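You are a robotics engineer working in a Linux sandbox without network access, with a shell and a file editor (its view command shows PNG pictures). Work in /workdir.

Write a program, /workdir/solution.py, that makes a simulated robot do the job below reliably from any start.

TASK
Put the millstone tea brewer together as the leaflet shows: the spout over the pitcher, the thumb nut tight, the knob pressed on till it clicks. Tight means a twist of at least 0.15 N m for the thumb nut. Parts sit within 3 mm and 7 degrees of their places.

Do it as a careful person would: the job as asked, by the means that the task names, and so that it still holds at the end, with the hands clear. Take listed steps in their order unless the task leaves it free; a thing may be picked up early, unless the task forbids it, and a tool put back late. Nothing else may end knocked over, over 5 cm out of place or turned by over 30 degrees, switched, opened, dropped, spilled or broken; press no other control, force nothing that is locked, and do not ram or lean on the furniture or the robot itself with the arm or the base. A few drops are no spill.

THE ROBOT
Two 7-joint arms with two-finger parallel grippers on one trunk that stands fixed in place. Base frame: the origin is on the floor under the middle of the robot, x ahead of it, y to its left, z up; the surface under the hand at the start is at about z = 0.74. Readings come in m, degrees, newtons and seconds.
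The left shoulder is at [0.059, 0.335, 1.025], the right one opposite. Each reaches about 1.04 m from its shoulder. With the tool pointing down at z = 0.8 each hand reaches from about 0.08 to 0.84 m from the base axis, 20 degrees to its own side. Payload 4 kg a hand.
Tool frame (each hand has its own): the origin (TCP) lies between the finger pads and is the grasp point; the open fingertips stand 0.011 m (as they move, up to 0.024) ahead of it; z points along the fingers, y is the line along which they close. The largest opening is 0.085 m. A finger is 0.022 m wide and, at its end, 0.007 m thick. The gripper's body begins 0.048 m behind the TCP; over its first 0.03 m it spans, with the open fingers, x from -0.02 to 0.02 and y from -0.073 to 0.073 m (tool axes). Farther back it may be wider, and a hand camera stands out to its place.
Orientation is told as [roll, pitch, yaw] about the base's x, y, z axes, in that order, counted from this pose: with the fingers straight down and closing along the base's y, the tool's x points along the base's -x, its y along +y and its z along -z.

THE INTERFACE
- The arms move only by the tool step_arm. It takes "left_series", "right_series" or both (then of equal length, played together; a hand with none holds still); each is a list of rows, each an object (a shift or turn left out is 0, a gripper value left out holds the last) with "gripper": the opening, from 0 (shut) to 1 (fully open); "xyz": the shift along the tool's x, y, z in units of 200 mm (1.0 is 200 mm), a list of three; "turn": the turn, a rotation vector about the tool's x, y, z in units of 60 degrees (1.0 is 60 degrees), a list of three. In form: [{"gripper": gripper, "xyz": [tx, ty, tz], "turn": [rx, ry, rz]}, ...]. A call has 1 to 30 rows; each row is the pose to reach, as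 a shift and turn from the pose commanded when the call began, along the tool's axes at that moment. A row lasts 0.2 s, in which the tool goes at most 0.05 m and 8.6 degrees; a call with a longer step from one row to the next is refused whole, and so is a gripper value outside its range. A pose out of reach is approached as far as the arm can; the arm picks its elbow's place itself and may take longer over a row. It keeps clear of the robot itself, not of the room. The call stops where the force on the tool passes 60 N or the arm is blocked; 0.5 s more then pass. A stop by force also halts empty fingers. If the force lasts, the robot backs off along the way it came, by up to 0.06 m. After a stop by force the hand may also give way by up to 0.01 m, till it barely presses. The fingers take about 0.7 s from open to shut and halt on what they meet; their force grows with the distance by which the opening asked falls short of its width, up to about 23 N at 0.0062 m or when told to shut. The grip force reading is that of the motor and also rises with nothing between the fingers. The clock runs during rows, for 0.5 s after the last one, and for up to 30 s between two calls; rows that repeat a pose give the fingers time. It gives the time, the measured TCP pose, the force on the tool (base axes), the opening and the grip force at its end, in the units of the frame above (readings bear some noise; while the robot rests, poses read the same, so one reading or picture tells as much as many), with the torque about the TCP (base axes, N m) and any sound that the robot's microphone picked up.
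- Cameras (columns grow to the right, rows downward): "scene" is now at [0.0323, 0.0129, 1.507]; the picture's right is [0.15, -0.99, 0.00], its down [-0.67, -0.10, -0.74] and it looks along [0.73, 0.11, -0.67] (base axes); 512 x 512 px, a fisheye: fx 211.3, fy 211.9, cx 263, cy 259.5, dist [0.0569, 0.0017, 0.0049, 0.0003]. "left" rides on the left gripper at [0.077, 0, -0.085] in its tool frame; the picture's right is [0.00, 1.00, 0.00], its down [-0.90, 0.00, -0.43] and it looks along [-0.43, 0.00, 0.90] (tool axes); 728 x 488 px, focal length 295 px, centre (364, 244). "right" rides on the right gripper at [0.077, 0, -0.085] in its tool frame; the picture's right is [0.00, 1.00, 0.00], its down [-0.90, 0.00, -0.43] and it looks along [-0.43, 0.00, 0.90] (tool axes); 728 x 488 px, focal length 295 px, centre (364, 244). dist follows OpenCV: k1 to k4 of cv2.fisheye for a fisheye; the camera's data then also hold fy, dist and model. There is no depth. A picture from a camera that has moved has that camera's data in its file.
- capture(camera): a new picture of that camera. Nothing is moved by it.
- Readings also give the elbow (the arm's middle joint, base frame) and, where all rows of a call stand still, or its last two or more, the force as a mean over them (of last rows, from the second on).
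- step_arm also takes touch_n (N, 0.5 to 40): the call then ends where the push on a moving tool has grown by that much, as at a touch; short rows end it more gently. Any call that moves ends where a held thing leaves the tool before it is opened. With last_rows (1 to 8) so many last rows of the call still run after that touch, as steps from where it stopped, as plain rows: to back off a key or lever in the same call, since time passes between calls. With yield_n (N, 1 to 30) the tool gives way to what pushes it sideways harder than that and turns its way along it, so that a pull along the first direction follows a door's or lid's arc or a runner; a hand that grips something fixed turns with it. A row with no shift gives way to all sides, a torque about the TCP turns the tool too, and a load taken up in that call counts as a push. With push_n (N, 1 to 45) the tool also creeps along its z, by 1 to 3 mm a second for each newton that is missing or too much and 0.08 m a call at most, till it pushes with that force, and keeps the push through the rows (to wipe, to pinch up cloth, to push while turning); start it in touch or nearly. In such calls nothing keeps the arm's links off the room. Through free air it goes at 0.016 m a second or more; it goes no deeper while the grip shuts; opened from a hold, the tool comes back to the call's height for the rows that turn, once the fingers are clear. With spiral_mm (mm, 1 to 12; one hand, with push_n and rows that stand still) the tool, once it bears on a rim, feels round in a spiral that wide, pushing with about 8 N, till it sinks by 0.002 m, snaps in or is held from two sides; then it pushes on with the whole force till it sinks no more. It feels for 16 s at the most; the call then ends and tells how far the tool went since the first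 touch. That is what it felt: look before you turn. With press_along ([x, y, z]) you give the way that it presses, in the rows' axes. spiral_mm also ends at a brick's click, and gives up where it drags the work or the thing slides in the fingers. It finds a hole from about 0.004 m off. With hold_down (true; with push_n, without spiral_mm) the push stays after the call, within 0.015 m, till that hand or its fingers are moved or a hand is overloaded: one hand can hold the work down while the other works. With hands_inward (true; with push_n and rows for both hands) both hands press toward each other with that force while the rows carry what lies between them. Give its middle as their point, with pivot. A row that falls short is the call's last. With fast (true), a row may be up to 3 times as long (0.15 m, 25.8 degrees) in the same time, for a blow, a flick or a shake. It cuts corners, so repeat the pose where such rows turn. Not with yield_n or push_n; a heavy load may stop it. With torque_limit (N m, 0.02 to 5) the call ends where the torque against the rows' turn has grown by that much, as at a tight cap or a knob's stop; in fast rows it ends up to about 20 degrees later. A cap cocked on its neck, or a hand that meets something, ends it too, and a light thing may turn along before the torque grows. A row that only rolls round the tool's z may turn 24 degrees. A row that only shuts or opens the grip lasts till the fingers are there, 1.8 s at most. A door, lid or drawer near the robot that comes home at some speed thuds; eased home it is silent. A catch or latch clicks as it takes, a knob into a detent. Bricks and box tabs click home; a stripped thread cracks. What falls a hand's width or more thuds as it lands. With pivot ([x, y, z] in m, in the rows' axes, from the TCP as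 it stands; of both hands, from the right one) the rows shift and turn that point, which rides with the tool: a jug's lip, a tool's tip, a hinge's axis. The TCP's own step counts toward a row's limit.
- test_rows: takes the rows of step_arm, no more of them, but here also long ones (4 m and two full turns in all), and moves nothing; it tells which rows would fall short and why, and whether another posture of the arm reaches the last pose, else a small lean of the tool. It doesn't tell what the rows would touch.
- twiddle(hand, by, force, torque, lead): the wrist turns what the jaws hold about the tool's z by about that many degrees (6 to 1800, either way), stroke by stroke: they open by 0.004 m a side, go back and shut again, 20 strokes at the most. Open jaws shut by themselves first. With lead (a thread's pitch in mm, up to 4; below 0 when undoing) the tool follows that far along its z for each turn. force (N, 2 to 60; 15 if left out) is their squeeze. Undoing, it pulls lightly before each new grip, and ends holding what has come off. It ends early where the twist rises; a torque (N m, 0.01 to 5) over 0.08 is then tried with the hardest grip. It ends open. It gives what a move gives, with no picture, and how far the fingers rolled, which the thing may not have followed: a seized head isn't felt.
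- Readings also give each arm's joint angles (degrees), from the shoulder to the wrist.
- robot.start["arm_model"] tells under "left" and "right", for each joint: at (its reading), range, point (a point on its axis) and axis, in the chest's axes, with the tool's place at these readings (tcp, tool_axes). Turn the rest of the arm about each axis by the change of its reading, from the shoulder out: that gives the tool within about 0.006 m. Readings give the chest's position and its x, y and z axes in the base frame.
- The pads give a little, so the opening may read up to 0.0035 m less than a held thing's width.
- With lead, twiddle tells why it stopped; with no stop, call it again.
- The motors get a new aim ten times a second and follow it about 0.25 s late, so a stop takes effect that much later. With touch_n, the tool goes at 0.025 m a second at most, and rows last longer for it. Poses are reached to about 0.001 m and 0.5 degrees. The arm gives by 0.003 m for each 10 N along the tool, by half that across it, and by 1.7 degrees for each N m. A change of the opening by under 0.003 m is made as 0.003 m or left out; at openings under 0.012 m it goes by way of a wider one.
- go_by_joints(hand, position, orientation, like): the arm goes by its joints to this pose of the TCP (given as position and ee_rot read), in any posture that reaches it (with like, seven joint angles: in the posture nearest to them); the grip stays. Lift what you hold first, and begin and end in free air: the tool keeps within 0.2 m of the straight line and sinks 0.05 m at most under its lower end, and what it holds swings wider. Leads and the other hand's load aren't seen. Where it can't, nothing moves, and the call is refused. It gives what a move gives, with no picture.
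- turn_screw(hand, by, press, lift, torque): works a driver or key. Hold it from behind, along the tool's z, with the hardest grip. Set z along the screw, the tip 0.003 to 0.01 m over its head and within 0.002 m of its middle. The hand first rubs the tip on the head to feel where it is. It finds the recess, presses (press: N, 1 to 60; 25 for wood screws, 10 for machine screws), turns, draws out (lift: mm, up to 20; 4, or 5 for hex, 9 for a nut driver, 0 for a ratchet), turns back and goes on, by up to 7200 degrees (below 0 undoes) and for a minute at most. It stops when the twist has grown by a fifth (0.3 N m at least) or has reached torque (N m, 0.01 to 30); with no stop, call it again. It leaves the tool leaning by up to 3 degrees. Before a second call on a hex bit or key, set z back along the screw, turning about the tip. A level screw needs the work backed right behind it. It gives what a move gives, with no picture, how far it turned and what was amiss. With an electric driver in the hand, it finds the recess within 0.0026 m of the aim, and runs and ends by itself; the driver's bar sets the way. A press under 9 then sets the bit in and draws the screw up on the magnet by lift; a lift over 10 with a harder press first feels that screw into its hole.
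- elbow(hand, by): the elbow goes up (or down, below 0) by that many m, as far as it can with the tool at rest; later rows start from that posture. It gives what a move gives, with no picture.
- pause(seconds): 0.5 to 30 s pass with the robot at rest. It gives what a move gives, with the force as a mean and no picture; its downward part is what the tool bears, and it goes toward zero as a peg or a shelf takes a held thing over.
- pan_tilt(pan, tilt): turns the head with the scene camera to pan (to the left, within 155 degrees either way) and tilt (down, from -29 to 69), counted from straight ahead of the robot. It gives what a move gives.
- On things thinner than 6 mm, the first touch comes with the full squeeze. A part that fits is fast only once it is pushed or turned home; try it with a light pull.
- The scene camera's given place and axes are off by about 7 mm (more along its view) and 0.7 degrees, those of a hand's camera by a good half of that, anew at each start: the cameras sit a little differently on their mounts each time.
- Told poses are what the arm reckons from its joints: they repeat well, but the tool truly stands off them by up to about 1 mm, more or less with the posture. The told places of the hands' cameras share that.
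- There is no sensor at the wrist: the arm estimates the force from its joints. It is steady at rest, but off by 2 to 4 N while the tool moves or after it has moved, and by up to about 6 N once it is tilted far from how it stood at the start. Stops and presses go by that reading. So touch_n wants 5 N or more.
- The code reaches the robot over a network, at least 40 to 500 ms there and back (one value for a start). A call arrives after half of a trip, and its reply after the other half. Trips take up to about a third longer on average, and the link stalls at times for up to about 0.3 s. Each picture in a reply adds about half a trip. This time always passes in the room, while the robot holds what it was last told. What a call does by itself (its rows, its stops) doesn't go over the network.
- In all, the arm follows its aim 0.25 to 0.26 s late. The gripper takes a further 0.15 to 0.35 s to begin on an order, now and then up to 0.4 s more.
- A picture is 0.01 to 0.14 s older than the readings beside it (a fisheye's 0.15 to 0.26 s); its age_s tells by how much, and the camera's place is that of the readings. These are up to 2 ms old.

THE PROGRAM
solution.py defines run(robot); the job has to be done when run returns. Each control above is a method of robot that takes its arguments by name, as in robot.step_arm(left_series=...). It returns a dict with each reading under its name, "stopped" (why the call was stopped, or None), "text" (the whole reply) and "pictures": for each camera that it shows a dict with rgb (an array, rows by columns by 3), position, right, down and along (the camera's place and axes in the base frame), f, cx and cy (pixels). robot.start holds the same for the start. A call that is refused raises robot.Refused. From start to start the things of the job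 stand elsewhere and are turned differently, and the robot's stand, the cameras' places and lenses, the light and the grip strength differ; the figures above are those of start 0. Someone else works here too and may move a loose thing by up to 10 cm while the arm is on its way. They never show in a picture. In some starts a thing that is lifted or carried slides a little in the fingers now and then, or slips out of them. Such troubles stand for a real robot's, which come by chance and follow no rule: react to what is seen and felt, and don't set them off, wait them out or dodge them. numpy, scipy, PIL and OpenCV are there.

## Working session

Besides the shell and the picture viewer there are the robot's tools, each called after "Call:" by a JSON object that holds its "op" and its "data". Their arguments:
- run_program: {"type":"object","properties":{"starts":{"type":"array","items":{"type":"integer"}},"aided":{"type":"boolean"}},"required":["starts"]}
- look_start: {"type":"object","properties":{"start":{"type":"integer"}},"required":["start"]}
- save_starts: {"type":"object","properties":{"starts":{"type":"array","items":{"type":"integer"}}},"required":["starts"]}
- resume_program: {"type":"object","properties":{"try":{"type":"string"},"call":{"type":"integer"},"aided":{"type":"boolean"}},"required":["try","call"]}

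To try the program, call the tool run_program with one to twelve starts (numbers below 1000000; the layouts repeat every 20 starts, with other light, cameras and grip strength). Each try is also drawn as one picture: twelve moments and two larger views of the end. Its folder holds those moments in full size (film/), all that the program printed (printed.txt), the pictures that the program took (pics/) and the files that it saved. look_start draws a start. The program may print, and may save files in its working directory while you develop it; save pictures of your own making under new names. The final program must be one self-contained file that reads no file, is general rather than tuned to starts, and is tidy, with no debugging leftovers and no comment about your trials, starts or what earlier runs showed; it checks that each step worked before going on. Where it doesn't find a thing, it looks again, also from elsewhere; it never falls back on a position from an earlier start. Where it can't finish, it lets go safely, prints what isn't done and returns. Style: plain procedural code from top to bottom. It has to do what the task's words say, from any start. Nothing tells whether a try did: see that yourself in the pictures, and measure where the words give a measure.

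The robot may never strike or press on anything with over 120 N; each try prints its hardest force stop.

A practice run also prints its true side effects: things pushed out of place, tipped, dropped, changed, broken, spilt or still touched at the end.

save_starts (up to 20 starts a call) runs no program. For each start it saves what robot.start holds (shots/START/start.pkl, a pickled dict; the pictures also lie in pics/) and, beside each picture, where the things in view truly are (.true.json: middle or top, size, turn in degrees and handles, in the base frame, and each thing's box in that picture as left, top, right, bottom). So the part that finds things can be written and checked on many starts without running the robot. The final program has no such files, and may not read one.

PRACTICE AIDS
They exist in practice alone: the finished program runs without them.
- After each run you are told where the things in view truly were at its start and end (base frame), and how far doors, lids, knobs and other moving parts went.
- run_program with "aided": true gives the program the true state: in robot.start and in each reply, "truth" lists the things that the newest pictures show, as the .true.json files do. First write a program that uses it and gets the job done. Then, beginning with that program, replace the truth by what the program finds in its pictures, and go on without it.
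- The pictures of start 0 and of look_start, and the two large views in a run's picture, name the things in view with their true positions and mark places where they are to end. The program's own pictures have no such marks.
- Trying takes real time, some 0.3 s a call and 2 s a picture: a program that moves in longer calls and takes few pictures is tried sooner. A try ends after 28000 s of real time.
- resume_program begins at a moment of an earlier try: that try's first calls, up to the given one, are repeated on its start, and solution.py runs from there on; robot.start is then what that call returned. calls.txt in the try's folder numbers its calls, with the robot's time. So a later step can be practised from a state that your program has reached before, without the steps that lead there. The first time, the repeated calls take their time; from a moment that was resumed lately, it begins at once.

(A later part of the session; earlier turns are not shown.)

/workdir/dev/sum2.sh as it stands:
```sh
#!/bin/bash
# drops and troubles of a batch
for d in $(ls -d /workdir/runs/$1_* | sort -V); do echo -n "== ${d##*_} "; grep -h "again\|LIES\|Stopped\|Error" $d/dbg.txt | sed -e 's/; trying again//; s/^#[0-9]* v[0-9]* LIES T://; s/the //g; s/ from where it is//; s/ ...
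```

Call:
{"op": "run_program", "data": {"starts": [12,13,14,15,16,17,18,19,20,21,22,23], "aided": true}}

```text
start 12: the program ran to its end; ended at 1297 s after 568 calls; force stops 0; side effects: none; picture: runs/032_start12/film.png
truly, at the start (base frame, m): brewer base middle [0.443, -0.018, 0.749], turned -88.0 degrees; brewer pillar middle [0.451, 0.192, 0.788], turned -145.0 degrees; brewer pitcher middle [0.552, 0.128, 0.764], turned 178.0 degrees; brewer cup middle [0.564, -0.149, 0.754], turned 100.0 degrees; spouted mill bed middle [0.322, 0.221, 0.75], turned -51.0 degrees; nylon washer middle [0.33, 0.048, 0.768], turned 103.0 degrees; millstone bowl middle [0.438, -0.219, 0.771], turned 41.0 degrees; crank handle middle [0.278, -0.075, 0.766], turned -10.0 degrees; infuser basket middle [0.333, -0.278, 0.758], turned -87.0 degrees; millstone lid middle [0.308, -0.135, 0.752], turned 163.0 degrees; thumb nut middle [0.408, 0.02, 0.764], turned -59.0 degrees; lid knob middle [0.485, 0.137, 0.75], turned -5.0 degrees; brewer leaflet middle [0.676, -0.001, 0.886], turned -89.0 degrees; parts holder middle [0.34, 0.007, 0.757], turned -77.0 degrees; oolong packet middle [0.435, -0.42, 0.757], turned -86.0 degrees; boxed caddy middle [0.535, -0.42, 0.76], turned -86.0 degrees
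truly, at the end (base frame, m): brewer base middle [0.443, -0.018, 0.749], turned -88.0 degrees; brewer pillar middle [0.44, 0.045, 0.796], turned -178.0 degrees; brewer pitcher middle [0.444, -0.033, 0.778], turned -177.0 degrees; brewer cup middle [0.453, -0.101, 0.773], turned 105.0 degrees; spouted mill bed middle [0.441, 0.034, 0.832], turned -88.0 degrees; nylon washer middle [0.44, 0.046, 0.83], turned 107.0 degrees; millstone bowl middle [0.416, -0.216, 0.776], turned 143.0 degrees; crank handle middle [0.278, -0.075, 0.766], turned -10.0 degrees; infuser basket middle [0.333, -0.278, 0.758], turned -87.0 degrees; millstone lid middle [0.303, -0.139, 0.752], turned 161.0 degrees; thumb nut middle [0.44, 0.045, 0.839], turned -49.0 degrees; lid knob middle [0.466, 0.181, 0.75], turned -19.0 degrees; shipping carton left bottom flap middle [0.355, -0.595, 0.748], turned to 0.0 degrees (shut 90.0, open 0.0); shipping carton front bottom flap middle [0.351, -0.625, 0.742], turned to 0.0 degrees (shut 90.0, open 0.0); shipping carton back bottom flap middle [0.351, -0.765, 0.751], turned to 0.0 degrees (shut 90.0, open 0.0); boxed cup pair middle [0.335, -0.42, 0.759], turned -90.0 degrees
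truly, parts that move: shipping carton left bottom flap turns from 90 (shut) to 0 (open) degrees: 0 at the start, 0 to 0 on the way, 0 at the end; shipping carton front bottom flap turns from 90 (shut) to 0 (open) degrees: 0 at the start, 0 to 0 on the way, 0 at the end; shipping carton back bottom flap turns from 90 (shut) to 0 (open) degrees: 0 at the start, 0 to 0 on the way, 0 at the end; shipping carton left wall turns from 90 (shut) to 0 (open) degrees: 2 at the start, 2 to 2 on the way, 2 at the end
real 4880 cpu 2020 done 6 Not done: bowl, basket, lid, handle, knob JUDGE cup [  7.2  -3.  -15. ] y-0 t47; bowl [ -15.6 -268.9 -100. ] y51 t91; basket [-107.8 -324.  -122. ] y-0 t0; lid [-137.8 -185.  -152. ] y-0 t0

start 13: the program ran to its end; ended at 1106 s after 710 calls; force stops 0; side effects: none; picture: runs/032_start13/film.png
truly, at the start (base frame, m): brewer base middle [0.406, 0.099, 0.749], turned -87.0 degrees; brewer pillar middle [0.505, 0.314, 0.788], turned 107.0 degrees; brewer pitcher middle [0.417, 0.266, 0.764], turned 159.0 degrees; brewer cup middle [0.446, -0.068, 0.754], turned -103.0 degrees; spouted mill bed middle [0.297, 0.3, 0.75], turned 0.0 degrees; nylon washer middle [0.309, 0.132, 0.768], turned 93.0 degrees; millstone bowl middle [0.373, -0.162, 0.771], turned -23.0 degrees; crank handle middle [0.326, -0.002, 0.766], turned 171.0 degrees; infuser basket middle [0.27, -0.043, 0.758], turned -92.0 degrees; millstone lid middle [0.23, -0.143, 0.752], turned 5.0 degrees; thumb nut middle [0.232, 0.171, 0.746], turned -93.0 degrees; lid knob middle [0.487, 0.243, 0.75], turned -45.0 degrees; boxed caddy middle [0.485, -0.32, 0.76], turned -86.0 degrees; brewer leaflet middle [0.616, 0.057, 0.886], turned -86.0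 degrees; oolong packet middle [0.385, -0.32, 0.757], turned -86.0 degrees; parts holder middle [0.311, 0.09, 0.757], turned -87.0 degrees
truly, at the end (base frame, m): brewer base middle [0.406, 0.099, 0.749], turned -87.0 degrees; brewer pitcher middle [0.406, 0.083, 0.778], turned -178.0 degrees; brewer cup middle [0.409, 0.018, 0.768], turned -100.0 degrees; spouted mill bed middle [0.403, 0.151, 0.832], turned -87.0 degrees; millstone bowl middle [0.402, 0.175, 0.859], turned 93.0 degrees; crank handle middle [0.401, 0.207, 0.894], turned -157.0 degrees; millstone lid middle [0.404, 0.163, 0.904], turned 58.0 degrees; lid knob middle [0.404, 0.163, 0.918], turned -53.0 degrees; shipping carton back bottom flap middle [0.301, -0.665, 0.751], turned to 0.0 degrees (shut 90.0, open 0.0); shipping carton front bottom flap middle [0.301, -0.525, 0.742], turned to 0.0 degrees (shut 90.0, open 0.0); shipping carton left bottom flap middle [0.305, -0.495, 0.748], turned to 0.0 degrees (shut 90.0, open 0.0); shipping carton back wall middle [0.385, -0.665, 0.751], turned to 178.0 degrees (shut 90.0, open 0.0); shipping carton middle [0.385, -0.525, 0.742], turned -90.0 degrees; shipping carton left wall middle [0.385, -0.495, 0.748], turned to 2.0 degrees (shut 90.0, open 0.0); shipping carton back top flap middle [0.469, -0.665, 0.751], turned to 0.0 degrees (shut 90.0, open 0.0); shipping carton front top flap middle [0.469, -0.525, 0.742], turned to 0.0 degrees (shut 90.0, open 0.0)
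truly, parts that move: shipping carton back bottom flap turns from 90 (shut) to 0 (open) degrees: 0 at the start, 0 to 0 on the way, 0 at the end; shipping carton front bottom flap turns from 90 (shut) to 0 (open) degrees: 0 at the start, 0 to 0 on the way, 0 at the end; shipping carton left bottom flap turns from 90 (shut) to 0 (open) degrees: 0 at the start, 0 to 0 on the way, 0 at the end; shipping carton back wall turns from 90 (shut) to 0 (open) degrees: 178 at the start, 178 to 178 on the way, 178 at the end; shipping carton left wall turns from 90 (shut) to 0 (open) degrees: 2 at the start, 2 to 2 on the way, 2 at the end; shipping carton back top flap turns from 90 (shut) to 0 (open) degrees: 0 at the start, 0 to 0 on the way, 0 at the end; shipping carton front top flap turns from 90 (shut) to 0 (open) degrees: 0 at the start, 0 to 0 on the way, 0 at the end
real 1353 cpu 151 done 11 The brewer is put together. JUDGE ok

start 14: the program ran to its end; ended at 1041 s after 633 calls; force stops 0; side effects: none; picture: runs/032_start14/film.png
truly, at the start (base frame, m): brewer base middle [0.415, 0.005, 0.749], turned -90.0 degrees; brewer pillar middle [0.238, -0.066, 0.788], turned -1.0 degrees; brewer pitcher middle [0.479, 0.167, 0.764], turned -19.0 degrees; brewer cup middle [0.345, -0.291, 0.754], turned 110.0 degrees; spouted mill bed middle [0.319, 0.189, 0.75], turned 87.0 degrees; nylon washer middle [0.311, 0.071, 0.768], turned 97.0 degrees; millstone bowl middle [0.401, -0.178, 0.771], turned 58.0 degrees; crank handle middle [0.239, 0.071, 0.766], turned 87.0 degrees; infuser basket middle [0.262, -0.143, 0.758], turned 14.0 degrees; millstone lid middle [0.502, -0.214, 0.752], turned 133.0 degrees; thumb nut middle [0.213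, 0.146, 0.746], turned 38.0 degrees; lid knob middle [0.52, -0.039, 0.75], turned 176.0 degrees; parts holder middle [0.316, 0.029, 0.757], turned -83.0 degrees; brewer leaflet middle [0.628, -0.007, 0.886], turned -89.0 degrees; boxed caddy middle [0.485, -0.42, 0.76], turned -86.0 degrees; oolong packet middle [0.385, -0.42, 0.757], turned -86.0 degrees
truly, at the end (base frame, m): brewer base middle [0.415, 0.005, 0.749], turned -90.0 degrees; brewer pillar middle [0.415, 0.069, 0.796], turned 0.0 degrees; brewer pitcher middle [0.414, -0.011, 0.778], turned -178.0 degrees; brewer cup middle [0.415, -0.075, 0.768], turned 139.0 degrees; spouted mill bed middle [0.415, 0.058, 0.832], turned -89.0 degrees; nylon washer middle [0.412, 0.042, 0.83], turned 86.0 degrees; millstone bowl middle [0.401, -0.178, 0.771], turned 58.0 degrees; infuser basket middle [0.262, -0.143, 0.758], turned 14.0 degrees; millstone lid middle [0.502, -0.214, 0.752], turned 133.0 degrees; thumb nut middle [0.213, 0.146, 0.746], turned 38.0 degrees; lid knob middle [0.52, -0.039, 0.75], turned 176.0 degrees; shipping carton left bottom flap middle [0.305, -0.595, 0.748], turned to 0.0 degrees (shut 90.0, open 0.0); shipping carton front bottom flap middle [0.301, -0.625, 0.742], turned to 0.0 degrees (shut 90.0, open 0.0); shipping carton left wall middle [0.385, -0.595, 0.748], turned to 2.0 degrees (shut 90.0, open 0.0); shipping carton back bottom flap middle [0.301, -0.765, 0.751], turned to 0.0 degrees (shut 90.0, open 0.0); shipping carton middle [0.385, -0.625, 0.742], turned -90.0 degrees
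truly, parts that move: shipping carton left bottom flap turns from 90 (shut) to 0 (open) degrees: 0 at the start, 0 to 0 on the way, 0 at the end; shipping carton front bottom flap turns from 90 (shut) to 0 (open) degrees: 0 at the start, 0 to 0 on the way, 0 at the end; shipping carton left wall turns from 90 (shut) to 0 (open) degrees: 2 at the start, 2 to 2 on the way, 2 at the end; shipping carton back bottom flap turns from 90 (shut) to 0 (open) degrees: 0 at the start, 0 to 0 on the way, 0 at the end; shipping carton left top flap turns from 90 (shut) to 0 (open) degrees: 0 at the start, 0 to 0 on the way, 0 at the end
real 4894 cpu 2096 done 4 Not done: washer, nut, bowl, basket, lid, handle, knob JUDGE washer [ -3. -27.   0.] y-0 t0; nut [-202.   77.  -93.] y-0 t0; bowl [ -20.1 -256.8  -88. ] y-32 t0; basket [-153. -212. -122.] y-0 t0

start 15: the program ran to its end; ended at 1551 s after 809 calls; force stops 0; side effects: none; picture: runs/032_start15/film.png
truly, at the start (base frame, m): brewer base middle [0.41, 0.098, 0.749], turned -92.0 degrees; brewer pillar middle [0.513, 0.131, 0.788], turned -104.0 degrees; brewer pitcher middle [0.489, 0.297, 0.764], turned -84.0 degrees; brewer cup middle [0.509, 0.044, 0.754], turned 96.0 degrees; spouted mill bed middle [0.282, 0.294, 0.75], turned 76.0 degrees; millstone bowl middle [0.441, -0.135, 0.771], turned -135.0 degrees; infuser basket middle [0.249, 0.02, 0.758], turned -3.0 degrees; millstone lid middle [0.31, -0.158, 0.752], turned -82.0 degrees; thumb nut middle [0.311, -0.034, 0.746], turned 1.0 degrees; lid knob middle [0.424, 0.245, 0.75], turned 147.0 degrees; brewer leaflet middle [0.625, 0.105, 0.886], turned -90.0 degrees; boxed caddy middle [0.485, -0.32, 0.76], turned -86.0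 degrees; oolong packet middle [0.385, -0.32, 0.757], turned -86.0 degrees; parts holder middle [0.299, 0.147, 0.757], turned -86.0 degrees; boxed cup pair middle [0.285, -0.32, 0.759], turned -90.0 degrees; shipping carton left top flap middle [0.465, -0.495, 0.748], turned to 0.0 degrees (shut 90.0, open 0.0)
truly, at the end (base frame, m): brewer base middle [0.41, 0.098, 0.749], turned -92.0 degrees; brewer pitcher middle [0.409, 0.082, 0.778], turned 178.0 degrees; brewer cup middle [0.406, 0.018, 0.768], turned 144.0 degrees; spouted mill bed middle [0.412, 0.15, 0.832], turned -91.0 degrees; millstone bowl middle [0.413, 0.173, 0.859], turned 89.0 degrees; crank handle middle [0.413, 0.206, 0.894], turned -1.0 degrees; millstone lid middle [0.412, 0.162, 0.904], turned -36.0 degrees; lid knob middle [0.412, 0.162, 0.918], turned 115.0 degrees; shipping carton back bottom flap middle [0.301, -0.665, 0.751], turned to 0.0 degrees (shut 90.0, open 0.0); shipping carton front bottom flap middle [0.301, -0.525, 0.742], turned to 0.0 degrees (shut 90.0, open 0.0); shipping carton left bottom flap middle [0.305, -0.495, 0.748], turned to 0.0 degrees (shut 90.0, open 0.0); shipping carton back wall middle [0.385, -0.665, 0.751], turned to 178.0 degrees (shut 90.0, open 0.0); shipping carton middle [0.385, -0.525, 0.742], turned -90.0 degrees; shipping carton left wall middle [0.385, -0.495, 0.748], turned to 2.0 degrees (shut 90.0, open 0.0); shipping carton back top flap middle [0.469, -0.665, 0.751], turned to 0.0 degrees (shut 90.0, open 0.0); shipping carton front top flap middle [0.469, -0.525, 0.742], turned to 0.0 degrees (shut 90.0, open 0.0)
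truly, parts that move: shipping carton left top flap turns from 90 (shut) to 0 (open) degrees: 0 at the start, 0 to 0 on the way, 0 at the end; shipping carton back bottom flap turns from 90 (shut) to 0 (open) degrees: 0 at the start, 0 to 0 on the way, 0 at the end; shipping carton front bottom flap turns from 90 (shut) to 0 (open) degrees: 0 at the start, 0 to 0 on the way, 0 at the end; shipping carton left bottom flap turns from 90 (shut) to 0 (open) degrees: 0 at the start, 0 to 0 on the way, 0 at the end; shipping carton back wall turns from 90 (shut) to 0 (open) degrees: 178 at the start, 178 to 178 on the way, 178 at the end; shipping carton left wall turns from 90 (shut) to 0 (open) degrees: 2 at the start, 2 to 2 on the way, 2 at the end; shipping carton back top flap turns from 90 (shut) to 0 (open) degrees: 0 at the start, 0 to 0 on the way, 0 at the end; shipping carton front top flap turns from 90 (shut) to 0 (open) degrees: 0 at the start, 0 to 0 on the way, 0 at the end
real 1998 cpu 285 done 11 The brewer is put together. JUDGE ok

start 16: the program ran to its end; ended at 1557 s after 1019 calls; force stops 0; side effects: none; picture: runs/032_start16/film.png
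truly, at the start (base frame, m): brewer base middle [0.515, 0.155, 0.749], turned -90.0 degrees; brewer pillar middle [0.53, 0.346, 0.788], turned 165.0 degrees; brewer pitcher middle [0.606, 0.358, 0.764], turned -177.0 degrees; brewer cup middle [0.614, 0.031, 0.754], turned 85.0 degrees; spouted mill bed middle [0.43, 0.367, 0.75], turned -86.0 degrees; nylon washer middle [0.354, 0.206, 0.768], turned 85.0 degrees; millstone bowl middle [0.514, -0.024, 0.771], turned -33.0 degrees; crank handle middle [0.453, -0.107, 0.766], turned 171.0 degrees; infuser basket middle [0.405, 0.042, 0.758], turned -174.0 degrees; millstone lid middle [0.399, -0.038, 0.752], turned -82.0 degrees; thumb nut middle [0.499, 0.183, 0.764], turned -85.0 degrees; lid knob middle [0.437, 0.165, 0.75], turned 124.0 degrees; boxed caddy middle [0.585, -0.27, 0.76], turned -86.0 degrees; oolong packet middle [0.485, -0.27, 0.757], turned -86.0 degrees; boxed cup pair middle [0.385, -0.27, 0.759], turned -90.0 degrees; brewer leaflet middle [0.727, 0.161, 0.886], turned -90.0 degrees
truly, at the end (base frame, m): brewer base middle [0.515, 0.155, 0.749], turned -90.0 degrees; brewer pillar middle [0.515, 0.219, 0.796], turned -178.0 degrees; brewer pitcher middle [0.515, 0.139, 0.778], turned 178.0 degrees; brewer cup middle [0.515, 0.075, 0.768], turned 145.0 degrees; spouted mill bed middle [0.515, 0.207, 0.832], turned -88.0 degrees; millstone bowl middle [0.516, 0.231, 0.859], turned 89.0 degrees; infuser basket middle [0.515, 0.219, 0.88], turned -145.0 degrees; millstone lid middle [0.515, 0.22, 0.904], turned -49.0 degrees; lid knob middle [0.443, 0.151, 0.749], turned 29.0 degrees; shipping carton back bottom flap middle [0.401, -0.615, 0.751], turned to 0.0 degrees (shut 90.0,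 open 0.0); shipping carton front bottom flap middle [0.401, -0.475, 0.742], turned to 0.0 degrees (shut 90.0, open 0.0); shipping carton left bottom flap middle [0.405, -0.445, 0.748], turned to 0.0 degrees (shut 90.0, open 0.0); shipping carton back wall middle [0.485, -0.615, 0.751], turned to 178.0 degrees (shut 90.0, open 0.0); shipping carton left wall middle [0.485, -0.445, 0.748], turned to 2.0 degrees (shut 90.0, open 0.0); shipping carton back top flap middle [0.569, -0.615, 0.751], turned to 0.0 degrees (shut 90.0, open 0.0); red tape gun middle [0.479, -0.84, 0.769], turned 0.0 degrees
truly, parts that move: shipping carton back bottom flap turns from 90 (shut) to 0 (open) degrees: 0 at the start, 0 to 0 on the way, 0 at the end; shipping carton front bottom flap turns from 90 (shut) to 0 (open) degrees: 0 at the start, 0 to 0 on the way, 0 at the end; shipping carton left bottom flap turns from 90 (shut) to 0 (open) degrees: 0 at the start, 0 to 0 on the way, 0 at the end; shipping carton back wall turns from 90 (shut) to 0 (open) degrees: 178 at the start, 178 to 178 on the way, 178 at the end; shipping carton left wall turns from 90 (shut) to 0 (open) degrees: 2 at the start, 2 to 2 on the way, 2 at the end; shipping carton back top flap turns from 90 (shut) to 0 (open) degrees: 0 at the start, 0 to 0 on the way, 0 at the end
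real 2280 cpu 358 done 10 Not done: knob JUDGE knob [ -72.  -68. -171.] y-0 t86

start 17: the program ran to its end; ended at 1521 s after 831 calls; force stops 0; side effects: none; picture: runs/032_start17/film.png
truly, at the start (base frame, m): brewer base middle [0.515, 0.155, 0.749], turned -90.0 degrees; brewer pillar middle [0.489, 0.366, 0.788], turned 82.0 degrees; brewer pitcher middle [0.575, 0.344, 0.764], turned 171.0 degrees; brewer cup middle [0.56, -0.033, 0.754], turned 95.0 degrees; spouted mill bed middle [0.402, 0.326, 0.75], turned -92.0 degrees; nylon washer middle [0.411, 0.22, 0.768], turned 98.0 degrees; millstone bowl middle [0.551, -0.13, 0.771], turned -136.0 degrees; crank handle middle [0.372, -0.037, 0.766], turned 174.0 degrees; infuser basket middle [0.443, -0.037, 0.758], turned 81.0 degrees; millstone lid middle [0.449, -0.144, 0.752], turned -176.0 degrees; thumb nut middle [0.492, 0.239, 0.764], turned 163.0 degrees; lid knob middle [0.607, 0.265, 0.75], turned -50.0 degrees; oolong packet middle [0.485, -0.27, 0.757], turned -86.0 degrees; boxed caddy middle [0.585, -0.27, 0.76], turned -86.0 degrees; boxed cup pair middle [0.385, -0.27, 0.759], turned -90.0 degrees; brewer leaflet middle [0.725, 0.155, 0.886], turned -90.0 degrees
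truly, at the end (base frame, m): brewer base middle [0.515, 0.155, 0.749], turned -90.0 degrees; brewer pillar middle [0.515, 0.219, 0.796], turned 90.0 degrees; brewer pitcher middle [0.516, 0.139, 0.778], turned 180.0 degrees; brewer cup middle [0.507, 0.078, 0.771], turned 46.0 degrees; spouted mill bed middle [0.516, 0.207, 0.832], turned -90.0 degrees; millstone bowl middle [0.516, 0.23, 0.859], turned 92.0 degrees; crank handle middle [0.514, 0.262, 0.894], turned -143.0 degrees; millstone lid middle [0.518, 0.217, 0.904], turned -139.0 degrees; lid knob middle [0.518, 0.217, 0.918], turned -89.0 degrees; shipping carton back bottom flap middle [0.401, -0.615, 0.751], turned to 0.0 degrees (shut 90.0, open 0.0); shipping carton front bottom flap middle [0.401, -0.475, 0.742], turned to 0.0 degrees (shut 90.0, open 0.0); shipping carton left bottom flap middle [0.405, -0.445, 0.748], turned to 0.0 degrees (shut 90.0, open 0.0); shipping carton back wall middle [0.485, -0.615, 0.751], turned to 178.0 degrees (shut 90.0, open 0.0); shipping carton left wall middle [0.485, -0.445, 0.748], turned to 2.0 degrees (shut 90.0, open 0.0); shipping carton back top flap middle [0.569, -0.615, 0.751], turned to 0.0 degrees (shut 90.0, open 0.0); red tape gun middle [0.479, -0.84, 0.769], turned 0.0 degrees
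truly, parts that move: shipping carton back bottom flap turns from 90 (shut) to 0 (open) degrees: 0 at the start, 0 to 0 on the way, 0 at the end; shipping carton front bottom flap turns from 90 (shut) to 0 (open) degrees: 0 at the start, 0 to 0 on the way, 0 at the end; shipping carton left bottom flap turns from 90 (shut) to 0 (open) degrees: 0 at the start, 0 to 0 on the way, 0 at the end; shipping carton back wall turns from 90 (shut) to 0 (open) degrees: 178 at the start, 178 to 178 on the way, 178 at the end; shipping carton left top flap turns from 90 (shut) to 0 (open) degrees: 0 at the start, 0 to 0 on the way, 0 at the end; shipping carton left wall turns from 90 (shut) to 0 (open) degrees: 2 at the start, 2 to 2 on the way, 2 at the end; shipping carton back top flap turns from 90 (shut) to 0 (open) degrees: 0 at the start, 0 to 0 on the way, 0 at the end
real 3157 cpu 679 done 11 The brewer is put together. JUDGE cup [-8.  3. -5.] y-0 t15; lid [ 3. -2.  0.] y-0 t0; knob [ 3. -2.  0.] y-0 t0

start 18: the program ran to its end; ended at 1150 s after 695 calls; force stops 0; side effects: none; picture: runs/032_start18/film.png
truly, at the start (base frame, m): brewer base middle [0.407, 0.045, 0.749], turned -92.0 degrees; brewer pillar middle [0.431, 0.29, 0.788], turned -45.0 degrees; brewer pitcher middle [0.512, 0.208, 0.764], turned -110.0 degrees; brewer cup middle [0.442, -0.108, 0.754], turned 86.0 degrees; spouted mill bed middle [0.307, 0.263, 0.75], turned 116.0 degrees; nylon washer middle [0.238, 0.089, 0.768], turned 93.0 degrees; millstone bowl middle [0.344, -0.224, 0.771], turned 130.0 degrees; crank handle middle [0.321, 0.147, 0.766], turned -49.0 degrees; infuser basket middle [0.275, -0.086, 0.758], turned -78.0 degrees; millstone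 lid middle [0.249, -0.21, 0.752], turned 93.0 degrees; thumb nut middle [0.238, 0.199, 0.746], turned -140.0 degrees; lid knob middle [0.517, -0.024, 0.75], turned 7.0 degrees; boxed caddy middle [0.485, -0.37, 0.76], turned -86.0 degrees; oolong packet middle [0.385, -0.37, 0.757], turned -86.0 degrees; carton leaflet middle [0.625, -0.595, 0.886], turned -90.0 degrees; brewer leaflet middle [0.629, 0.023, 0.886], turned -90.0 degrees
truly, at the end (base frame, m): brewer base middle [0.407, 0.045, 0.749], turned -92.0 degrees; brewer pitcher middle [0.407, 0.028, 0.778], turned 177.0 degrees; brewer cup middle [0.404, -0.036, 0.768], turned 95.0 degrees; spouted mill bed middle [0.409, 0.096, 0.832], turned -92.0 degrees; millstone bowl middle [0.41, 0.12, 0.859], turned 88.0 degrees; crank handle middle [0.411, 0.153, 0.894], turned 23.0 degrees; infuser basket middle [0.41, 0.109, 0.88], turned -73.0 degrees; millstone lid middle [0.41, 0.108, 0.904], turned 130.0 degrees; lid knob middle [0.41, 0.108, 0.918], turned 24.0 degrees; shipping carton front bottom flap middle [0.301, -0.575, 0.742], turned to 0.0 degrees (shut 90.0, open 0.0); shipping carton left bottom flap middle [0.305, -0.545, 0.748], turned to 0.0 degrees (shut 90.0, open 0.0); shipping carton back bottom flap middle [0.301, -0.715, 0.751], turned to 0.0 degrees (shut 90.0, open 0.0); shipping carton left wall middle [0.385, -0.545, 0.748], turned to 2.0 degrees (shut 90.0, open 0.0); shipping carton back wall middle [0.385, -0.715, 0.751], turned to 178.0 degrees (shut 90.0, open 0.0); boxed cup pair middle [0.285, -0.37, 0.759], turned -90.0 degrees; shipping carton left top flap middle [0.465, -0.545, 0.748], turned to 0.0 degrees (shut 90.0, open 0.0)
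truly, parts that move: shipping carton left top flap turns from 90 (shut) to 0 (open) degrees: 0 at the start, 0 to 0 on the way, 0 at the end; shipping carton front bottom flap turns from 90 (shut) to 0 (open) degrees: 0 at the start, 0 to 0 on the way, 0 at the end; shipping carton left bottom flap turns from 90 (shut) to 0 (open) degrees: 0 at the start, 0 to 0 on the way, 0 at the end; shipping carton back bottom flap turns from 90 (shut) to 0 (open) degrees: 0 at the start, 0 to 0 on the way, 0 at the end; shipping carton left wall turns from 90 (shut) to 0 (open) degrees: 2 at the start, 2 to 2 on the way, 2 at the end; shipping carton back wall turns from 90 (shut) to 0 (open) degrees: 178 at the start, 178 to 178 on the way, 178 at the end
real 1441 cpu 186 done 11 The brewer is put together. JUDGE ok

start 19: the program ran to its end; ended at 1771 s after 933 calls; force stops 0; side effects: none; picture: runs/032_start19/film.png
truly, at the start (base frame, m): brewer base middle [0.529, 0.154, 0.749], turned -91.0 degrees; brewer pillar middle [0.501, 0.353, 0.788], turned -179.0 degrees; brewer pitcher middle [0.594, 0.349, 0.764], turned -44.0 degrees; brewer cup middle [0.473, -0.041, 0.754], turned -130.0 degrees; spouted mill bed middle [0.361, 0.377, 0.75], turned -140.0 degrees; nylon washer middle [0.407, 0.213, 0.768], turned 86.0 degrees; millstone bowl middle [0.492, -0.151, 0.771], turned -146.0 degrees; crank handle middle [0.626, 0.194, 0.766], turned -146.0 degrees; infuser basket middle [0.401, 0.049, 0.758], turned 77.0 degrees; millstone lid middle [0.375, -0.083, 0.752], turned -42.0 degrees; thumb nut middle [0.547, 0.159, 0.764], turned 54.0 degrees; lid knob middle [0.612, 0.261, 0.75], turned -45.0 degrees; boxed cup pair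 middle [0.385, -0.27, 0.759], turned -90.0 degrees; oolong packet middle [0.485, -0.27, 0.757], turned -86.0 degrees; parts holder middle [0.404, 0.171, 0.757], turned -94.0 degrees; brewer leaflet middle [0.722, 0.148, 0.886], turned -91.0 degrees
truly, at the end (base frame, m): brewer base middle [0.529, 0.154, 0.749], turned -91.0 degrees; brewer pillar middle [0.53, 0.218, 0.796], turned 179.0 degrees; brewer pitcher middle [0.53, 0.139, 0.778], turned -179.0 degrees; brewer cup middle [0.528, 0.074, 0.768], turned -121.0 degrees; spouted mill bed middle [0.53, 0.206, 0.832], turned -90.0 degrees; nylon washer middle [0.463, -0.052, 0.755], turned -153.0 degrees; millstone bowl middle [0.492, -0.151, 0.771], turned -146.0 degrees; infuser basket middle [0.401, 0.049, 0.758], turned 77.0 degrees; millstone lid middle [0.375, -0.083, 0.752], turned -42.0 degrees; thumb nut middle [0.539, -0.006, 0.746], turned 85.0 degrees; shipping carton back bottom flap middle [0.401, -0.615, 0.751], turned to 0.0 degrees (shut 90.0, open 0.0); shipping carton front bottom flap middle [0.401, -0.475, 0.742], turned to 0.0 degrees (shut 90.0, open 0.0); shipping carton left bottom flap middle [0.405, -0.445, 0.748], turned to 0.0 degrees (shut 90.0, open 0.0); shipping carton back wall middle [0.485, -0.615, 0.751], turned to 178.0 degrees (shut 90.0, open 0.0); shipping carton middle [0.485, -0.475, 0.742], turned -90.0 degrees; shipping carton left wall middle [0.485, -0.445, 0.748], turned to 2.0 degrees (shut 90.0, open 0.0)
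truly, parts that move: shipping carton back bottom flap turns from 90 (shut) to 0 (open) degrees: 0 at the start, 0 to 0 on the way, 0 at the end; shipping carton front bottom flap turns from 90 (shut) to 0 (open) degrees: 0 at the start, 0 to 0 on the way, 0 at the end; shipping carton left bottom flap turns from 90 (shut) to 0 (open) degrees: 0 at the start, 0 to 0 on the way, 0 at the end; shipping carton back wall turns from 90 (shut) to 0 (open) degrees: 178 at the start, 178 to 178 on the way, 178 at the end; shipping carton left wall turns from 90 (shut) to 0 (open) degrees: 2 at the start, 2 to 2 on the way, 2 at the end; shipping carton back top flap turns from 90 (shut) to 0 (open) degrees: 0 at the start, 0 to 0 on the way, 0 at the end
real 4052 cpu 1226 done 4 Not done: washer, nut, bowl, basket, lid, handle, knob JUDGE washer [ -67.1 -270.   -94. ] y0 t90; nut [   8.9 -224.   -93. ] y-0 t0; bowl [ -28.6 -362.6  -88. ] y125 t0; basket [-129.1 -169.  -122. ] y-0 t0

start 20: the program ran to its end; ended at 1178 s after 522 calls; force stops 0; side effects: mb stone on the floor; picture: runs/032_start20/film.png
truly, at the start (base frame, m): brewer base middle [0.609, 0.209, 0.749], turned 84.0 degrees; brewer pillar middle [0.592, 0.382, 0.788], turned -86.0 degrees; brewer pitcher middle [0.664, 0.419, 0.764], turned -160.0 degrees; brewer cup middle [0.429, -0.102, 0.754], turned -57.0 degrees; spouted mill bed middle [0.461, 0.381, 0.75], turned 63.0 degrees; nylon washer middle [0.45, 0.269, 0.768], turned 90.0 degrees; millstone bowl middle [0.629, 0.024, 0.771], turned -159.0 degrees; crank handle middle [0.382, 0.164, 0.766], turned -123.0 degrees; infuser basket middle [0.451, 0.102, 0.758], turned 68.0 degrees; millstone lid middle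 [0.549, -0.076, 0.752], turned 84.0 degrees; thumb nut middle [0.646, 0.233, 0.764], turned -99.0 degrees; lid knob middle [0.51, 0.022, 0.75], turned 69.0 degrees; parts holder middle [0.45, 0.227, 0.757], turned -90.0 degrees; oolong packet middle [0.535, -0.22, 0.757], turned -86.0 degrees; boxed cup pair middle [0.435, -0.22, 0.759], turned -90.0 degrees; boxed caddy middle [0.635, -0.22, 0.76], turned -86.0 degrees
truly, at the end (base frame, m): brewer base middle [0.609, 0.209, 0.749], turned 84.0 degrees; brewer pillar middle [0.595, 0.156, 0.801], turned -97.0 degrees; brewer pitcher middle [0.61, 0.225, 0.778], turned -7.0 degrees; brewer cup middle [0.617, 0.289, 0.768], turned -5.0 degrees; spouted mill bed middle [0.591, 0.176, 0.832], turned 83.0 degrees; nylon washer middle [0.59, 0.164, 0.834], turned 40.0 degrees; millstone bowl middle [0.325, 0.089, 0.025], turned 104.0 degrees; crank handle middle [0.382, 0.164, 0.766], turned -123.0 degrees; infuser basket middle [0.451, 0.102, 0.758], turned 68.0 degrees; millstone lid middle [0.549, -0.076, 0.752], turned 84.0 degrees; thumb nut middle [0.588, 0.167, 0.842], turned -125.0 degrees; lid knob middle [0.51, 0.022, 0.75], turned 69.0 degrees; shipping carton back bottom flap middle [0.451, -0.565, 0.751], turned to 0.0 degrees (shut 90.0, open 0.0); shipping carton front bottom flap middle [0.451, -0.425, 0.742], turned to 0.0 degrees (shut 90.0, open 0.0); shipping carton back wall middle [0.535, -0.565, 0.751], turned to 178.0 degrees (shut 90.0, open 0.0); shipping carton left bottom flap middle [0.455, -0.395, 0.748], turned to 0.0 degrees (shut 90.0, open 0.0)
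truly, parts that move: shipping carton back bottom flap turns from 90 (shut) to 0 (open) degrees: 0 at the start, 0 to 0 on the way, 0 at the end; shipping carton front bottom flap turns from 90 (shut) to 0 (open) degrees: 0 at the start, 0 to 0 on the way, 0 at the end; shipping carton back wall turns from 90 (shut) to 0 (open) degrees: 178 at the start, 178 to 178 on the way, 178 at the end; shipping carton left bottom flap turns from 90 (shut) to 0 (open) degrees: 0 at the start, 0 to 0 on the way, 0 at the end
real 4518 cpu 1659 done 6 Not done: bowl, basket, lid, handle, knob JUDGE pillar [-7.3 10.6 -2. ] y-1 t17; bed [-12.8  18.3 -21. ] y-1 t17; washer [-12.3  18.6  -2. ] y0 t17; nut [-14.3  21.6  -2. ] y-0 t17

start 21: the program ran to its end; ended at 1088 s after 645 calls; force stops 0; side effects: none; picture: runs/032_start21/film.png
truly, at the start (base frame, m): brewer base middle [0.514, 0.036, 0.749], turned -37.0 degrees; brewer pillar middle [0.475, 0.243, 0.788], turned -151.0 degrees; brewer pitcher middle [0.416, 0.168, 0.764], turned -61.0 degrees; brewer cup middle [0.654, 0.061, 0.754], turned -47.0 degrees; spouted mill bed middle [0.303, 0.111, 0.75], turned 22.0 degrees; nylon washer middle [0.443, -0.053, 0.768], turned 120.0 degrees; millstone bowl middle [0.693, -0.035, 0.771], turned 133.0 degrees; crank handle middle [0.603, 0.085, 0.766], turned -133.0 degrees; infuser basket middle [0.637, -0.207, 0.758], turned -42.0 degrees; millstone lid middle [0.715, -0.137, 0.752], turned 44.0 degrees; thumb nut middle [0.34, 0.154, 0.746], turned -30.0 degrees; lid knob middle [0.359, 0.196, 0.75], turned -35.0 degrees; brewer leaflet middle [0.686, 0.198, 0.886], turned -45.0 degrees; parts holder middle [0.464, -0.09, 0.757], turned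 -60.0 degrees; boxed cup pair middle [0.746, -0.343, 0.759], turned -45.0 degrees; oolong packet middle [0.817, -0.272, 0.757], turned -41.0 degrees
truly, at the end (base frame, m): brewer base middle [0.514, 0.036, 0.749], turned -37.0 degrees; brewer pillar middle [0.462, 0.075, 0.796], turned -126.0 degrees; brewer pitcher middle [0.527, 0.027, 0.778], turned -126.0 degrees; brewer cup middle [0.578, -0.012, 0.768], turned -13.0 degrees; spouted mill bed middle [0.472, 0.067, 0.832], turned -36.0 degrees; millstone bowl middle [0.454, 0.081, 0.859], turned 143.0 degrees; crank handle middle [0.428, 0.101, 0.894], turned 179.0 degrees; infuser basket middle [0.463, 0.074, 0.88], turned 8.0 degrees; millstone lid middle [0.463, 0.073, 0.904], turned 77.0 degrees; lid knob middle [0.463, 0.073, 0.918], turned -42.0 degrees
real 1259 cpu 126 done 11 The brewer is put together. JUDGE ok

start 22: the program ran to its end; ended at 1326 s after 816 calls; force stops 0; side effects: none; picture: runs/032_start22/film.png
truly, at the start (base frame, m): brewer base middle [0.508, 0.213, 0.749], turned -86.0 degrees; brewer pillar middle [0.606, 0.28, 0.788], turned -15.0 degrees; brewer pitcher middle [0.59, 0.404, 0.764], turned -26.0 degrees; brewer cup middle [0.608, 0.111, 0.754], turned 89.0 degrees; spouted mill bed middle [0.354, 0.39, 0.75], turned -83.0 degrees; nylon washer middle [0.397, 0.27, 0.768], turned 88.0 degrees; millstone bowl middle [0.567, -0.021, 0.771], turned 111.0 degrees; crank handle middle [0.415, 0.036, 0.766], turned -85.0 degrees; infuser basket middle [0.354, 0.104, 0.758], turned 105.0 degrees; millstone lid middle [0.37, -0.029, 0.752], turned 133.0 degrees; thumb nut middle [0.343, 0.209, 0.746], turned 146.0 degrees; lid knob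 middle [0.478, 0.403, 0.75], turned -117.0 degrees; parts holder middle [0.395, 0.228, 0.757], turned -92.0 degrees; oolong packet middle [0.485, -0.22, 0.757], turned -86.0 degrees; boxed cup pair middle [0.385, -0.22, 0.759], turned -90.0 degrees; boxed caddy middle [0.585, -0.22, 0.76], turned -86.0 degrees
truly, at the end (base frame, m): brewer base middle [0.508, 0.213, 0.749], turned -86.0 degrees; brewer pillar middle [0.503, 0.277, 0.796], turned 5.0 degrees; brewer pitcher middle [0.509, 0.198, 0.778], turned -174.0 degrees; brewer cup middle [0.514, 0.133, 0.768], turned 133.0 degrees; spouted mill bed middle [0.505, 0.266, 0.832], turned -84.0 degrees; millstone bowl middle [0.502, 0.289, 0.859], turned 95.0 degrees; crank handle middle [0.499, 0.321, 0.894], turned 10.0 degrees; millstone lid middle [0.503, 0.277, 0.904], turned 174.0 degrees; lid knob middle [0.503, 0.277, 0.918], turned -152.0 degrees; shipping carton back bottom flap middle [0.401, -0.565, 0.751], turned to 0.0 degrees (shut 90.0, open 0.0); shipping carton front bottom flap middle [0.401, -0.425, 0.742], turned to 0.0 degrees (shut 90.0, open 0.0); shipping carton back wall middle [0.485, -0.565, 0.751], turned to 178.0 degrees (shut 90.0, open 0.0); shipping carton left bottom flap middle [0.405, -0.395, 0.748], turned to 0.0 degrees (shut 90.0, open 0.0); red tape gun middle [0.479, -0.79, 0.769], turned 0.0 degrees; shipping carton middle [0.485, -0.425, 0.742], turned -90.0 degrees; shipping carton left wall middle [0.485, -0.395, 0.748], turned to 2.0 degrees (shut 90.0, open 0.0)
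truly, parts that move: shipping carton back bottom flap turns from 90 (shut) to 0 (open) degrees: 0 at the start, 0 to 0 on the way, 0 at the end; shipping carton front bottom flap turns from 90 (shut) to 0 (open) degrees: 0 at the start, 0 to 0 on the way, 0 at the end; shipping carton back wall turns from 90 (shut) to 0 (open) degrees: 178 at the start, 178 to 178 on the way, 178 at the end; shipping carton left bottom flap turns from 90 (shut) to 0 (open) degrees: 0 at the start, 0 to 0 on the way, 0 at the end; shipping carton left wall turns from 90 (shut) to 0 (open) degrees: 2 at the start, 2 to 2 on the way, 2 at the end
real 2065 cpu 392 done 11 The brewer is put together. JUDGE washer [0.5 1.2 0. ] y0 t180

start 23: the program ran to its end; ended at 1482 s after 849 calls; force stops 0; side effects: none; picture: runs/032_start23/film.png
truly, at the start (base frame, m): brewer base middle [0.472, 0.12, 0.749], turned -91.0 degrees; brewer pillar middle [0.544, 0.282, 0.788], turned 49.0 degrees; brewer pitcher middle [0.466, 0.292, 0.764], turned -91.0 degrees; brewer cup middle [0.568, 0.044, 0.754], turned 90.0 degrees; spouted mill bed middle [0.296, 0.335, 0.75], turned -31.0 degrees; nylon washer middle [0.331, 0.204, 0.768], turned 89.0 degrees; millstone bowl middle [0.473, -0.063, 0.771], turned 162.0 degrees; crank handle middle [0.382, 0.039, 0.766], turned -169.0 degrees; infuser basket middle [0.312, 0.028, 0.758], turned -127.0 degrees; millstone lid middle [0.345, -0.145, 0.752], turned 30.0 degrees; thumb nut middle [0.411, 0.374, 0.746], turned -174.0 degrees; lid knob middle [0.396, -0.069, 0.75], turned -8.0 degrees; boxed caddy middle [0.535, -0.27, 0.76], turned -86.0 degrees; oolong packet middle [0.435, -0.27, 0.757], turned -86.0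 degrees; parts holder middle [0.33, 0.162, 0.757], turned -91.0 degrees; brewer leaflet middle [0.675, 0.155, 0.886], turned -90.0 degrees
truly, at the end (base frame, m): brewer base middle [0.472, 0.12, 0.749], turned -91.0 degrees; brewer pitcher middle [0.472, 0.104, 0.778], turned -177.0 degrees; brewer cup middle [0.471, 0.039, 0.768], turned 129.0 degrees; spouted mill bed middle [0.474, 0.172, 0.832], turned -89.0 degrees; millstone bowl middle [0.474, 0.195, 0.859], turned 89.0 degrees; crank handle middle [0.474, 0.228, 0.894], turned -119.0 degrees; millstone lid middle [0.473, 0.184, 0.904], turned 69.0 degrees; lid knob middle [0.473, 0.184, 0.918], turned 19.0 degrees; shipping carton back bottom flap middle [0.351, -0.615, 0.751], turned to 0.0 degrees (shut 90.0, open 0.0); shipping carton front bottom flap middle [0.351, -0.475, 0.742], turned to 0.0 degrees (shut 90.0, open 0.0); shipping carton back wall middle [0.435, -0.615, 0.751], turned to 178.0 degrees (shut 90.0, open 0.0); shipping carton left bottom flap middle [0.355, -0.445, 0.748], turned to 0.0 degrees (shut 90.0, open 0.0); shipping carton middle [0.435, -0.475, 0.742], turned -90.0 degrees; shipping carton left wall middle [0.435, -0.445, 0.748], turned to 2.0 degrees (shut 90.0, open 0.0); shipping carton back top flap middle [0.519, -0.615, 0.751], turned to 0.0 degrees (shut 90.0, open 0.0); red tape gun middle [0.429, -0.84, 0.769], turned 0.0 degrees
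truly, parts that move: shipping carton back bottom flap turns from 90 (shut) to 0 (open) degrees: 0 at the start, 0 to 0 on the way, 0 at the end; shipping carton front bottom flap turns from 90 (shut) to 0 (open) degrees: 0 at the start, 0 to 0 on the way, 0 at the end; shipping carton back wall turns from 90 (shut) to 0 (open) degrees: 178 at the start, 178 to 178 on the way, 178 at the end; shipping carton left bottom flap turns from 90 (shut) to 0 (open) degrees: 0 at the start, 0 to 0 on the way, 0 at the end; shipping carton left wall turns from 90 (shut) to 0 (open) degrees: 2 at the start, 2 to 2 on the way, 2 at the end; shipping carton back top flap turns from 90 (shut) to 0 (open) degrees: 0 at the start, 0 to 0 on the way, 0 at the end
real 1974 cpu 259 done 11 The brewer is put together. JUDGE ok
```

```bash
cd /workdir; dev/sum2.sh 032 70; for s in 12 14 16 19 20 17; do echo "== $s"; grep -E "DROPPED|LIES|fallen" runs/032_start$s/dbg.txt | cut -c1-110 | tail -9; done
```

```text
== start12 knob [507 57 740] t0;knob slipped;bowl [320 -109 736] t159;bowl slipped;Stopped: bowl is nowhere in sight;
== start13 pillar [403 162 748] t0;pillar slipped;basket [278 -33 740] t0;basket slipped;lid [313 45 758] t0;lid slipped;
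== start14 pitcher [464 149 740] t0;pitcher slipped;pitcher is not where it was;left hand has no clear way;washer [412 42 828] t0;washer slipped;Stopped: washer is nowhere in sight;
== start15 bed [375 234 736] t13;bed slipped;basket [339 127 732] t36;basket slipped;lid [325 -102 740] t0;lid slipped;
== start16 knob [443 151 737] t86;knob slipped;washer [515 219 828] t0;washer slipped;nut slipped;nut is not where it was;handle [465 -48 738] t89;handle slipped;9 no hand can take knob;Stopped: knob could not be placed;
== start17 pitcher [577 345 740] t0;pitcher slipped;cup [555 -11 740] t0;cup slipped;bowl [610 -20 740] t180;bowl slipped;
== start18 pitcher [508 159 740] t0;pitcher slipped;washer [238 90 766] t0;washer slipped;bowl [360 -83 740] t0;bowl slipped;
== start19 handle [523 243 755] t89;handle slipped;handle is not where it was;washer [425 237 738] t62;washer slipped;Stopped: washer could not be placed;
== start20 washer [487 255 740] t0;washer slipped;nut is not where it was;bowl is not where it was;Stopped: bowl is nowhere in sight;
== start21 washer [462 75 828] t0;washer slipped;nut [462 76 833] t24;nut slipped;basket [461 -12 758] t0;basket slipped;
== start22 washer [499 304 828] t180;washer slipped;fingers did not close on washer;2 left hand does not get to washer;right hand does not get to washer;bowl [559 29 740] t0;bowl slipped;handle [448 173 740] t0;handle slipped;
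== start23 pillar [474 184 748] t0;pillar slipped;washer [330 204 766] t0;washer slipped;basket slipped;handle [394 148 737] t89;handle slipped;
== 12
#407 v82 DROPPED bowl [412. -39.7 859.9 71.2 0.1]
#408 v82 LIES T:bowl [320 -109 736] y-171 t159
#427 v86 fallen bowl [338.2 -100.6 808. 12.4 159.7] 0.51 0.38
#443 v90 fallen bowl [338.7 -99.4 808.1 13.2 159. ] 0.43 0.37
#459 v94 fallen lid [303.4 -139. 739.1 15.3 4.6] 0.51 0.27
#475 v98 fallen lid [303.2 -138.6 740.2 -51.8 2.8] 0.5 0.29
#515 v106 fallen bowl [381.8 -344.4 852.2 126.6 151.9] 0.07 0.13
#540 v112 fallen bowl [470.7 -395.8 767.9 0.6 89.8] 0.21 0.22
#566 v118 fallen bowl [478.7 -415.9 766.5 -134. 64.4] 0.2 0.21
== 14
#361 v65 fallen cup [345. -289.9 740.2 -13.2 2.5] 0.54 0.26
#377 v69 fallen cup [359.7 -288.8 743.2 -90.8 28.3] 0.25 0.21
#404 v75 fallen cup [345. -290.2 740.4 102. 2. ] 0.52 0.37
#420 v79 fallen cup [345.6 -291.6 739.8 -9.6 0.6] 0.58 0.34
#513 v98 DROPPED washer [438.6 28.9 862.2 -18.3 0.2]
#514 v98 LIES T:washer [412 42 828] y86 t0
#533 v102 fallen washer [412.7 41.5 832.2 -108. 176.8] 0.58 0.62
#573 v112 fallen washer [412.7 41.5 832.3 -106.6 174.9] 0.58 0.56
#615 v122 fallen washer [412.7 41.6 832.4 159.8 178.1] 0.53 0.54
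== 16
#715 v148 fallen handle [448.9 -95.3 739.6 96.9 0.1] 0.69 0.69
#785 v164 fallen knob [441.3 160.6 749.5 -80.3 90. ] 0.77 0.51
#818 v172 fallen knob [441.1 160.5 748.9 -73.3 89.8] 0.74 0.51
#851 v180 fallen knob [441.3 160.5 749.4 98.1 89.7] 0.75 0.51
#884 v188 fallen knob [441.2 160.3 748.8 -65.4 87.8] 0.77 0.51
#917 v196 fallen knob [441.1 160.5 749.2 -87.4 90.3] 0.73 0.51
#950 v204 fallen knob [441. 160.5 748.8 90.7 88.8] 0.74 0.5
#983 v212 fallen knob [440.9 160.4 748.6 -62.4 89.4] 0.76 0.51
#1016 v220 fallen knob [441.3 160.5 749.1 -61.2 89. ] 0.76 0.5
== 19
#683 v142 fallen washer [465.4 -53.5 754.8 -22.7 90.2] 0.47 0.34
#723 v150 fallen washer [465.2 -49.7 754.4 87.1 89.4] 0.45 0.31
#739 v154 fallen washer [465.2 -54.2 755.6 63.5 91.1] 0.46 0.32
#778 v162 fallen washer [467.3 -54.8 753.8 86. 90.1] 0.47 0.32
#794 v166 fallen washer [467. -54.8 754.9 -89.1 90.2] 0.46 0.32
#833 v174 fallen washer [470. -50.7 753.7 -78.5 88.6] 0.44 0.31
#849 v178 fallen washer [470.4 -50.3 754.3 -83. 89.6] 0.44 0.34
#890 v186 fallen washer [466. -54.3 753.4 -71.5 92.3] 0.54 0.31
#906 v190 fallen washer [465.9 -54.2 753.8 75. 91.3] 0.43 0.33
== 20
#235 v47 DROPPED washer [513.1 243.5 806.2 -9.7 0.1]
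#236 v47 LIES T:washer [487 255 740] y84 t0
#271 v55 fallen washer [486.1 254.6 743.5 4.3 178.2] 0.49 0.54
#454 v92 fallen bowl [415.1 -191.8 805.5 168.9 104.4] 0.29 0.25
#470 v96 fallen bowl [462.9 -212.9 806.1 158.7 83.7] 0.07 0.14
#494 v102 fallen bowl [681.2 -252.6 789.8 -30.7 97.4] 0.19 0.19
#520 v108 fallen bowl [497.2 -198.3 767.2 -176.5 90.2] 0.05 0.1
== 17
#231 v46 LIES T:cup [555 -11 740] y62 t0
#266 v54 fallen cup [554.9 -11. 740.2 2.8 0.4] 0.59 0.47
#462 v93 DROPPED bowl [526.9 85.9 835.8 153.6 0.4]
#463 v93 LIES T:bowl [610 -20 740] y-59 t180
#482 v97 fallen bowl [604.8 -10.9 800.8 121.6 179.2] 0.69 0.43
#498 v101 fallen bowl [604. -10.6 801.3 121.4 178.9] 0.64 0.38
#539 v109 fallen bowl [421.8 349.7 769.4 -109.4 89.9] 0.7 0.33
#555 v113 fallen bowl [421.8 349.7 770. -111.1 90.6] 0.6 0.31
#613 v125 fallen bowl [555. -78.9 740.6 -30.8 0.1] 0.63 0.36
```

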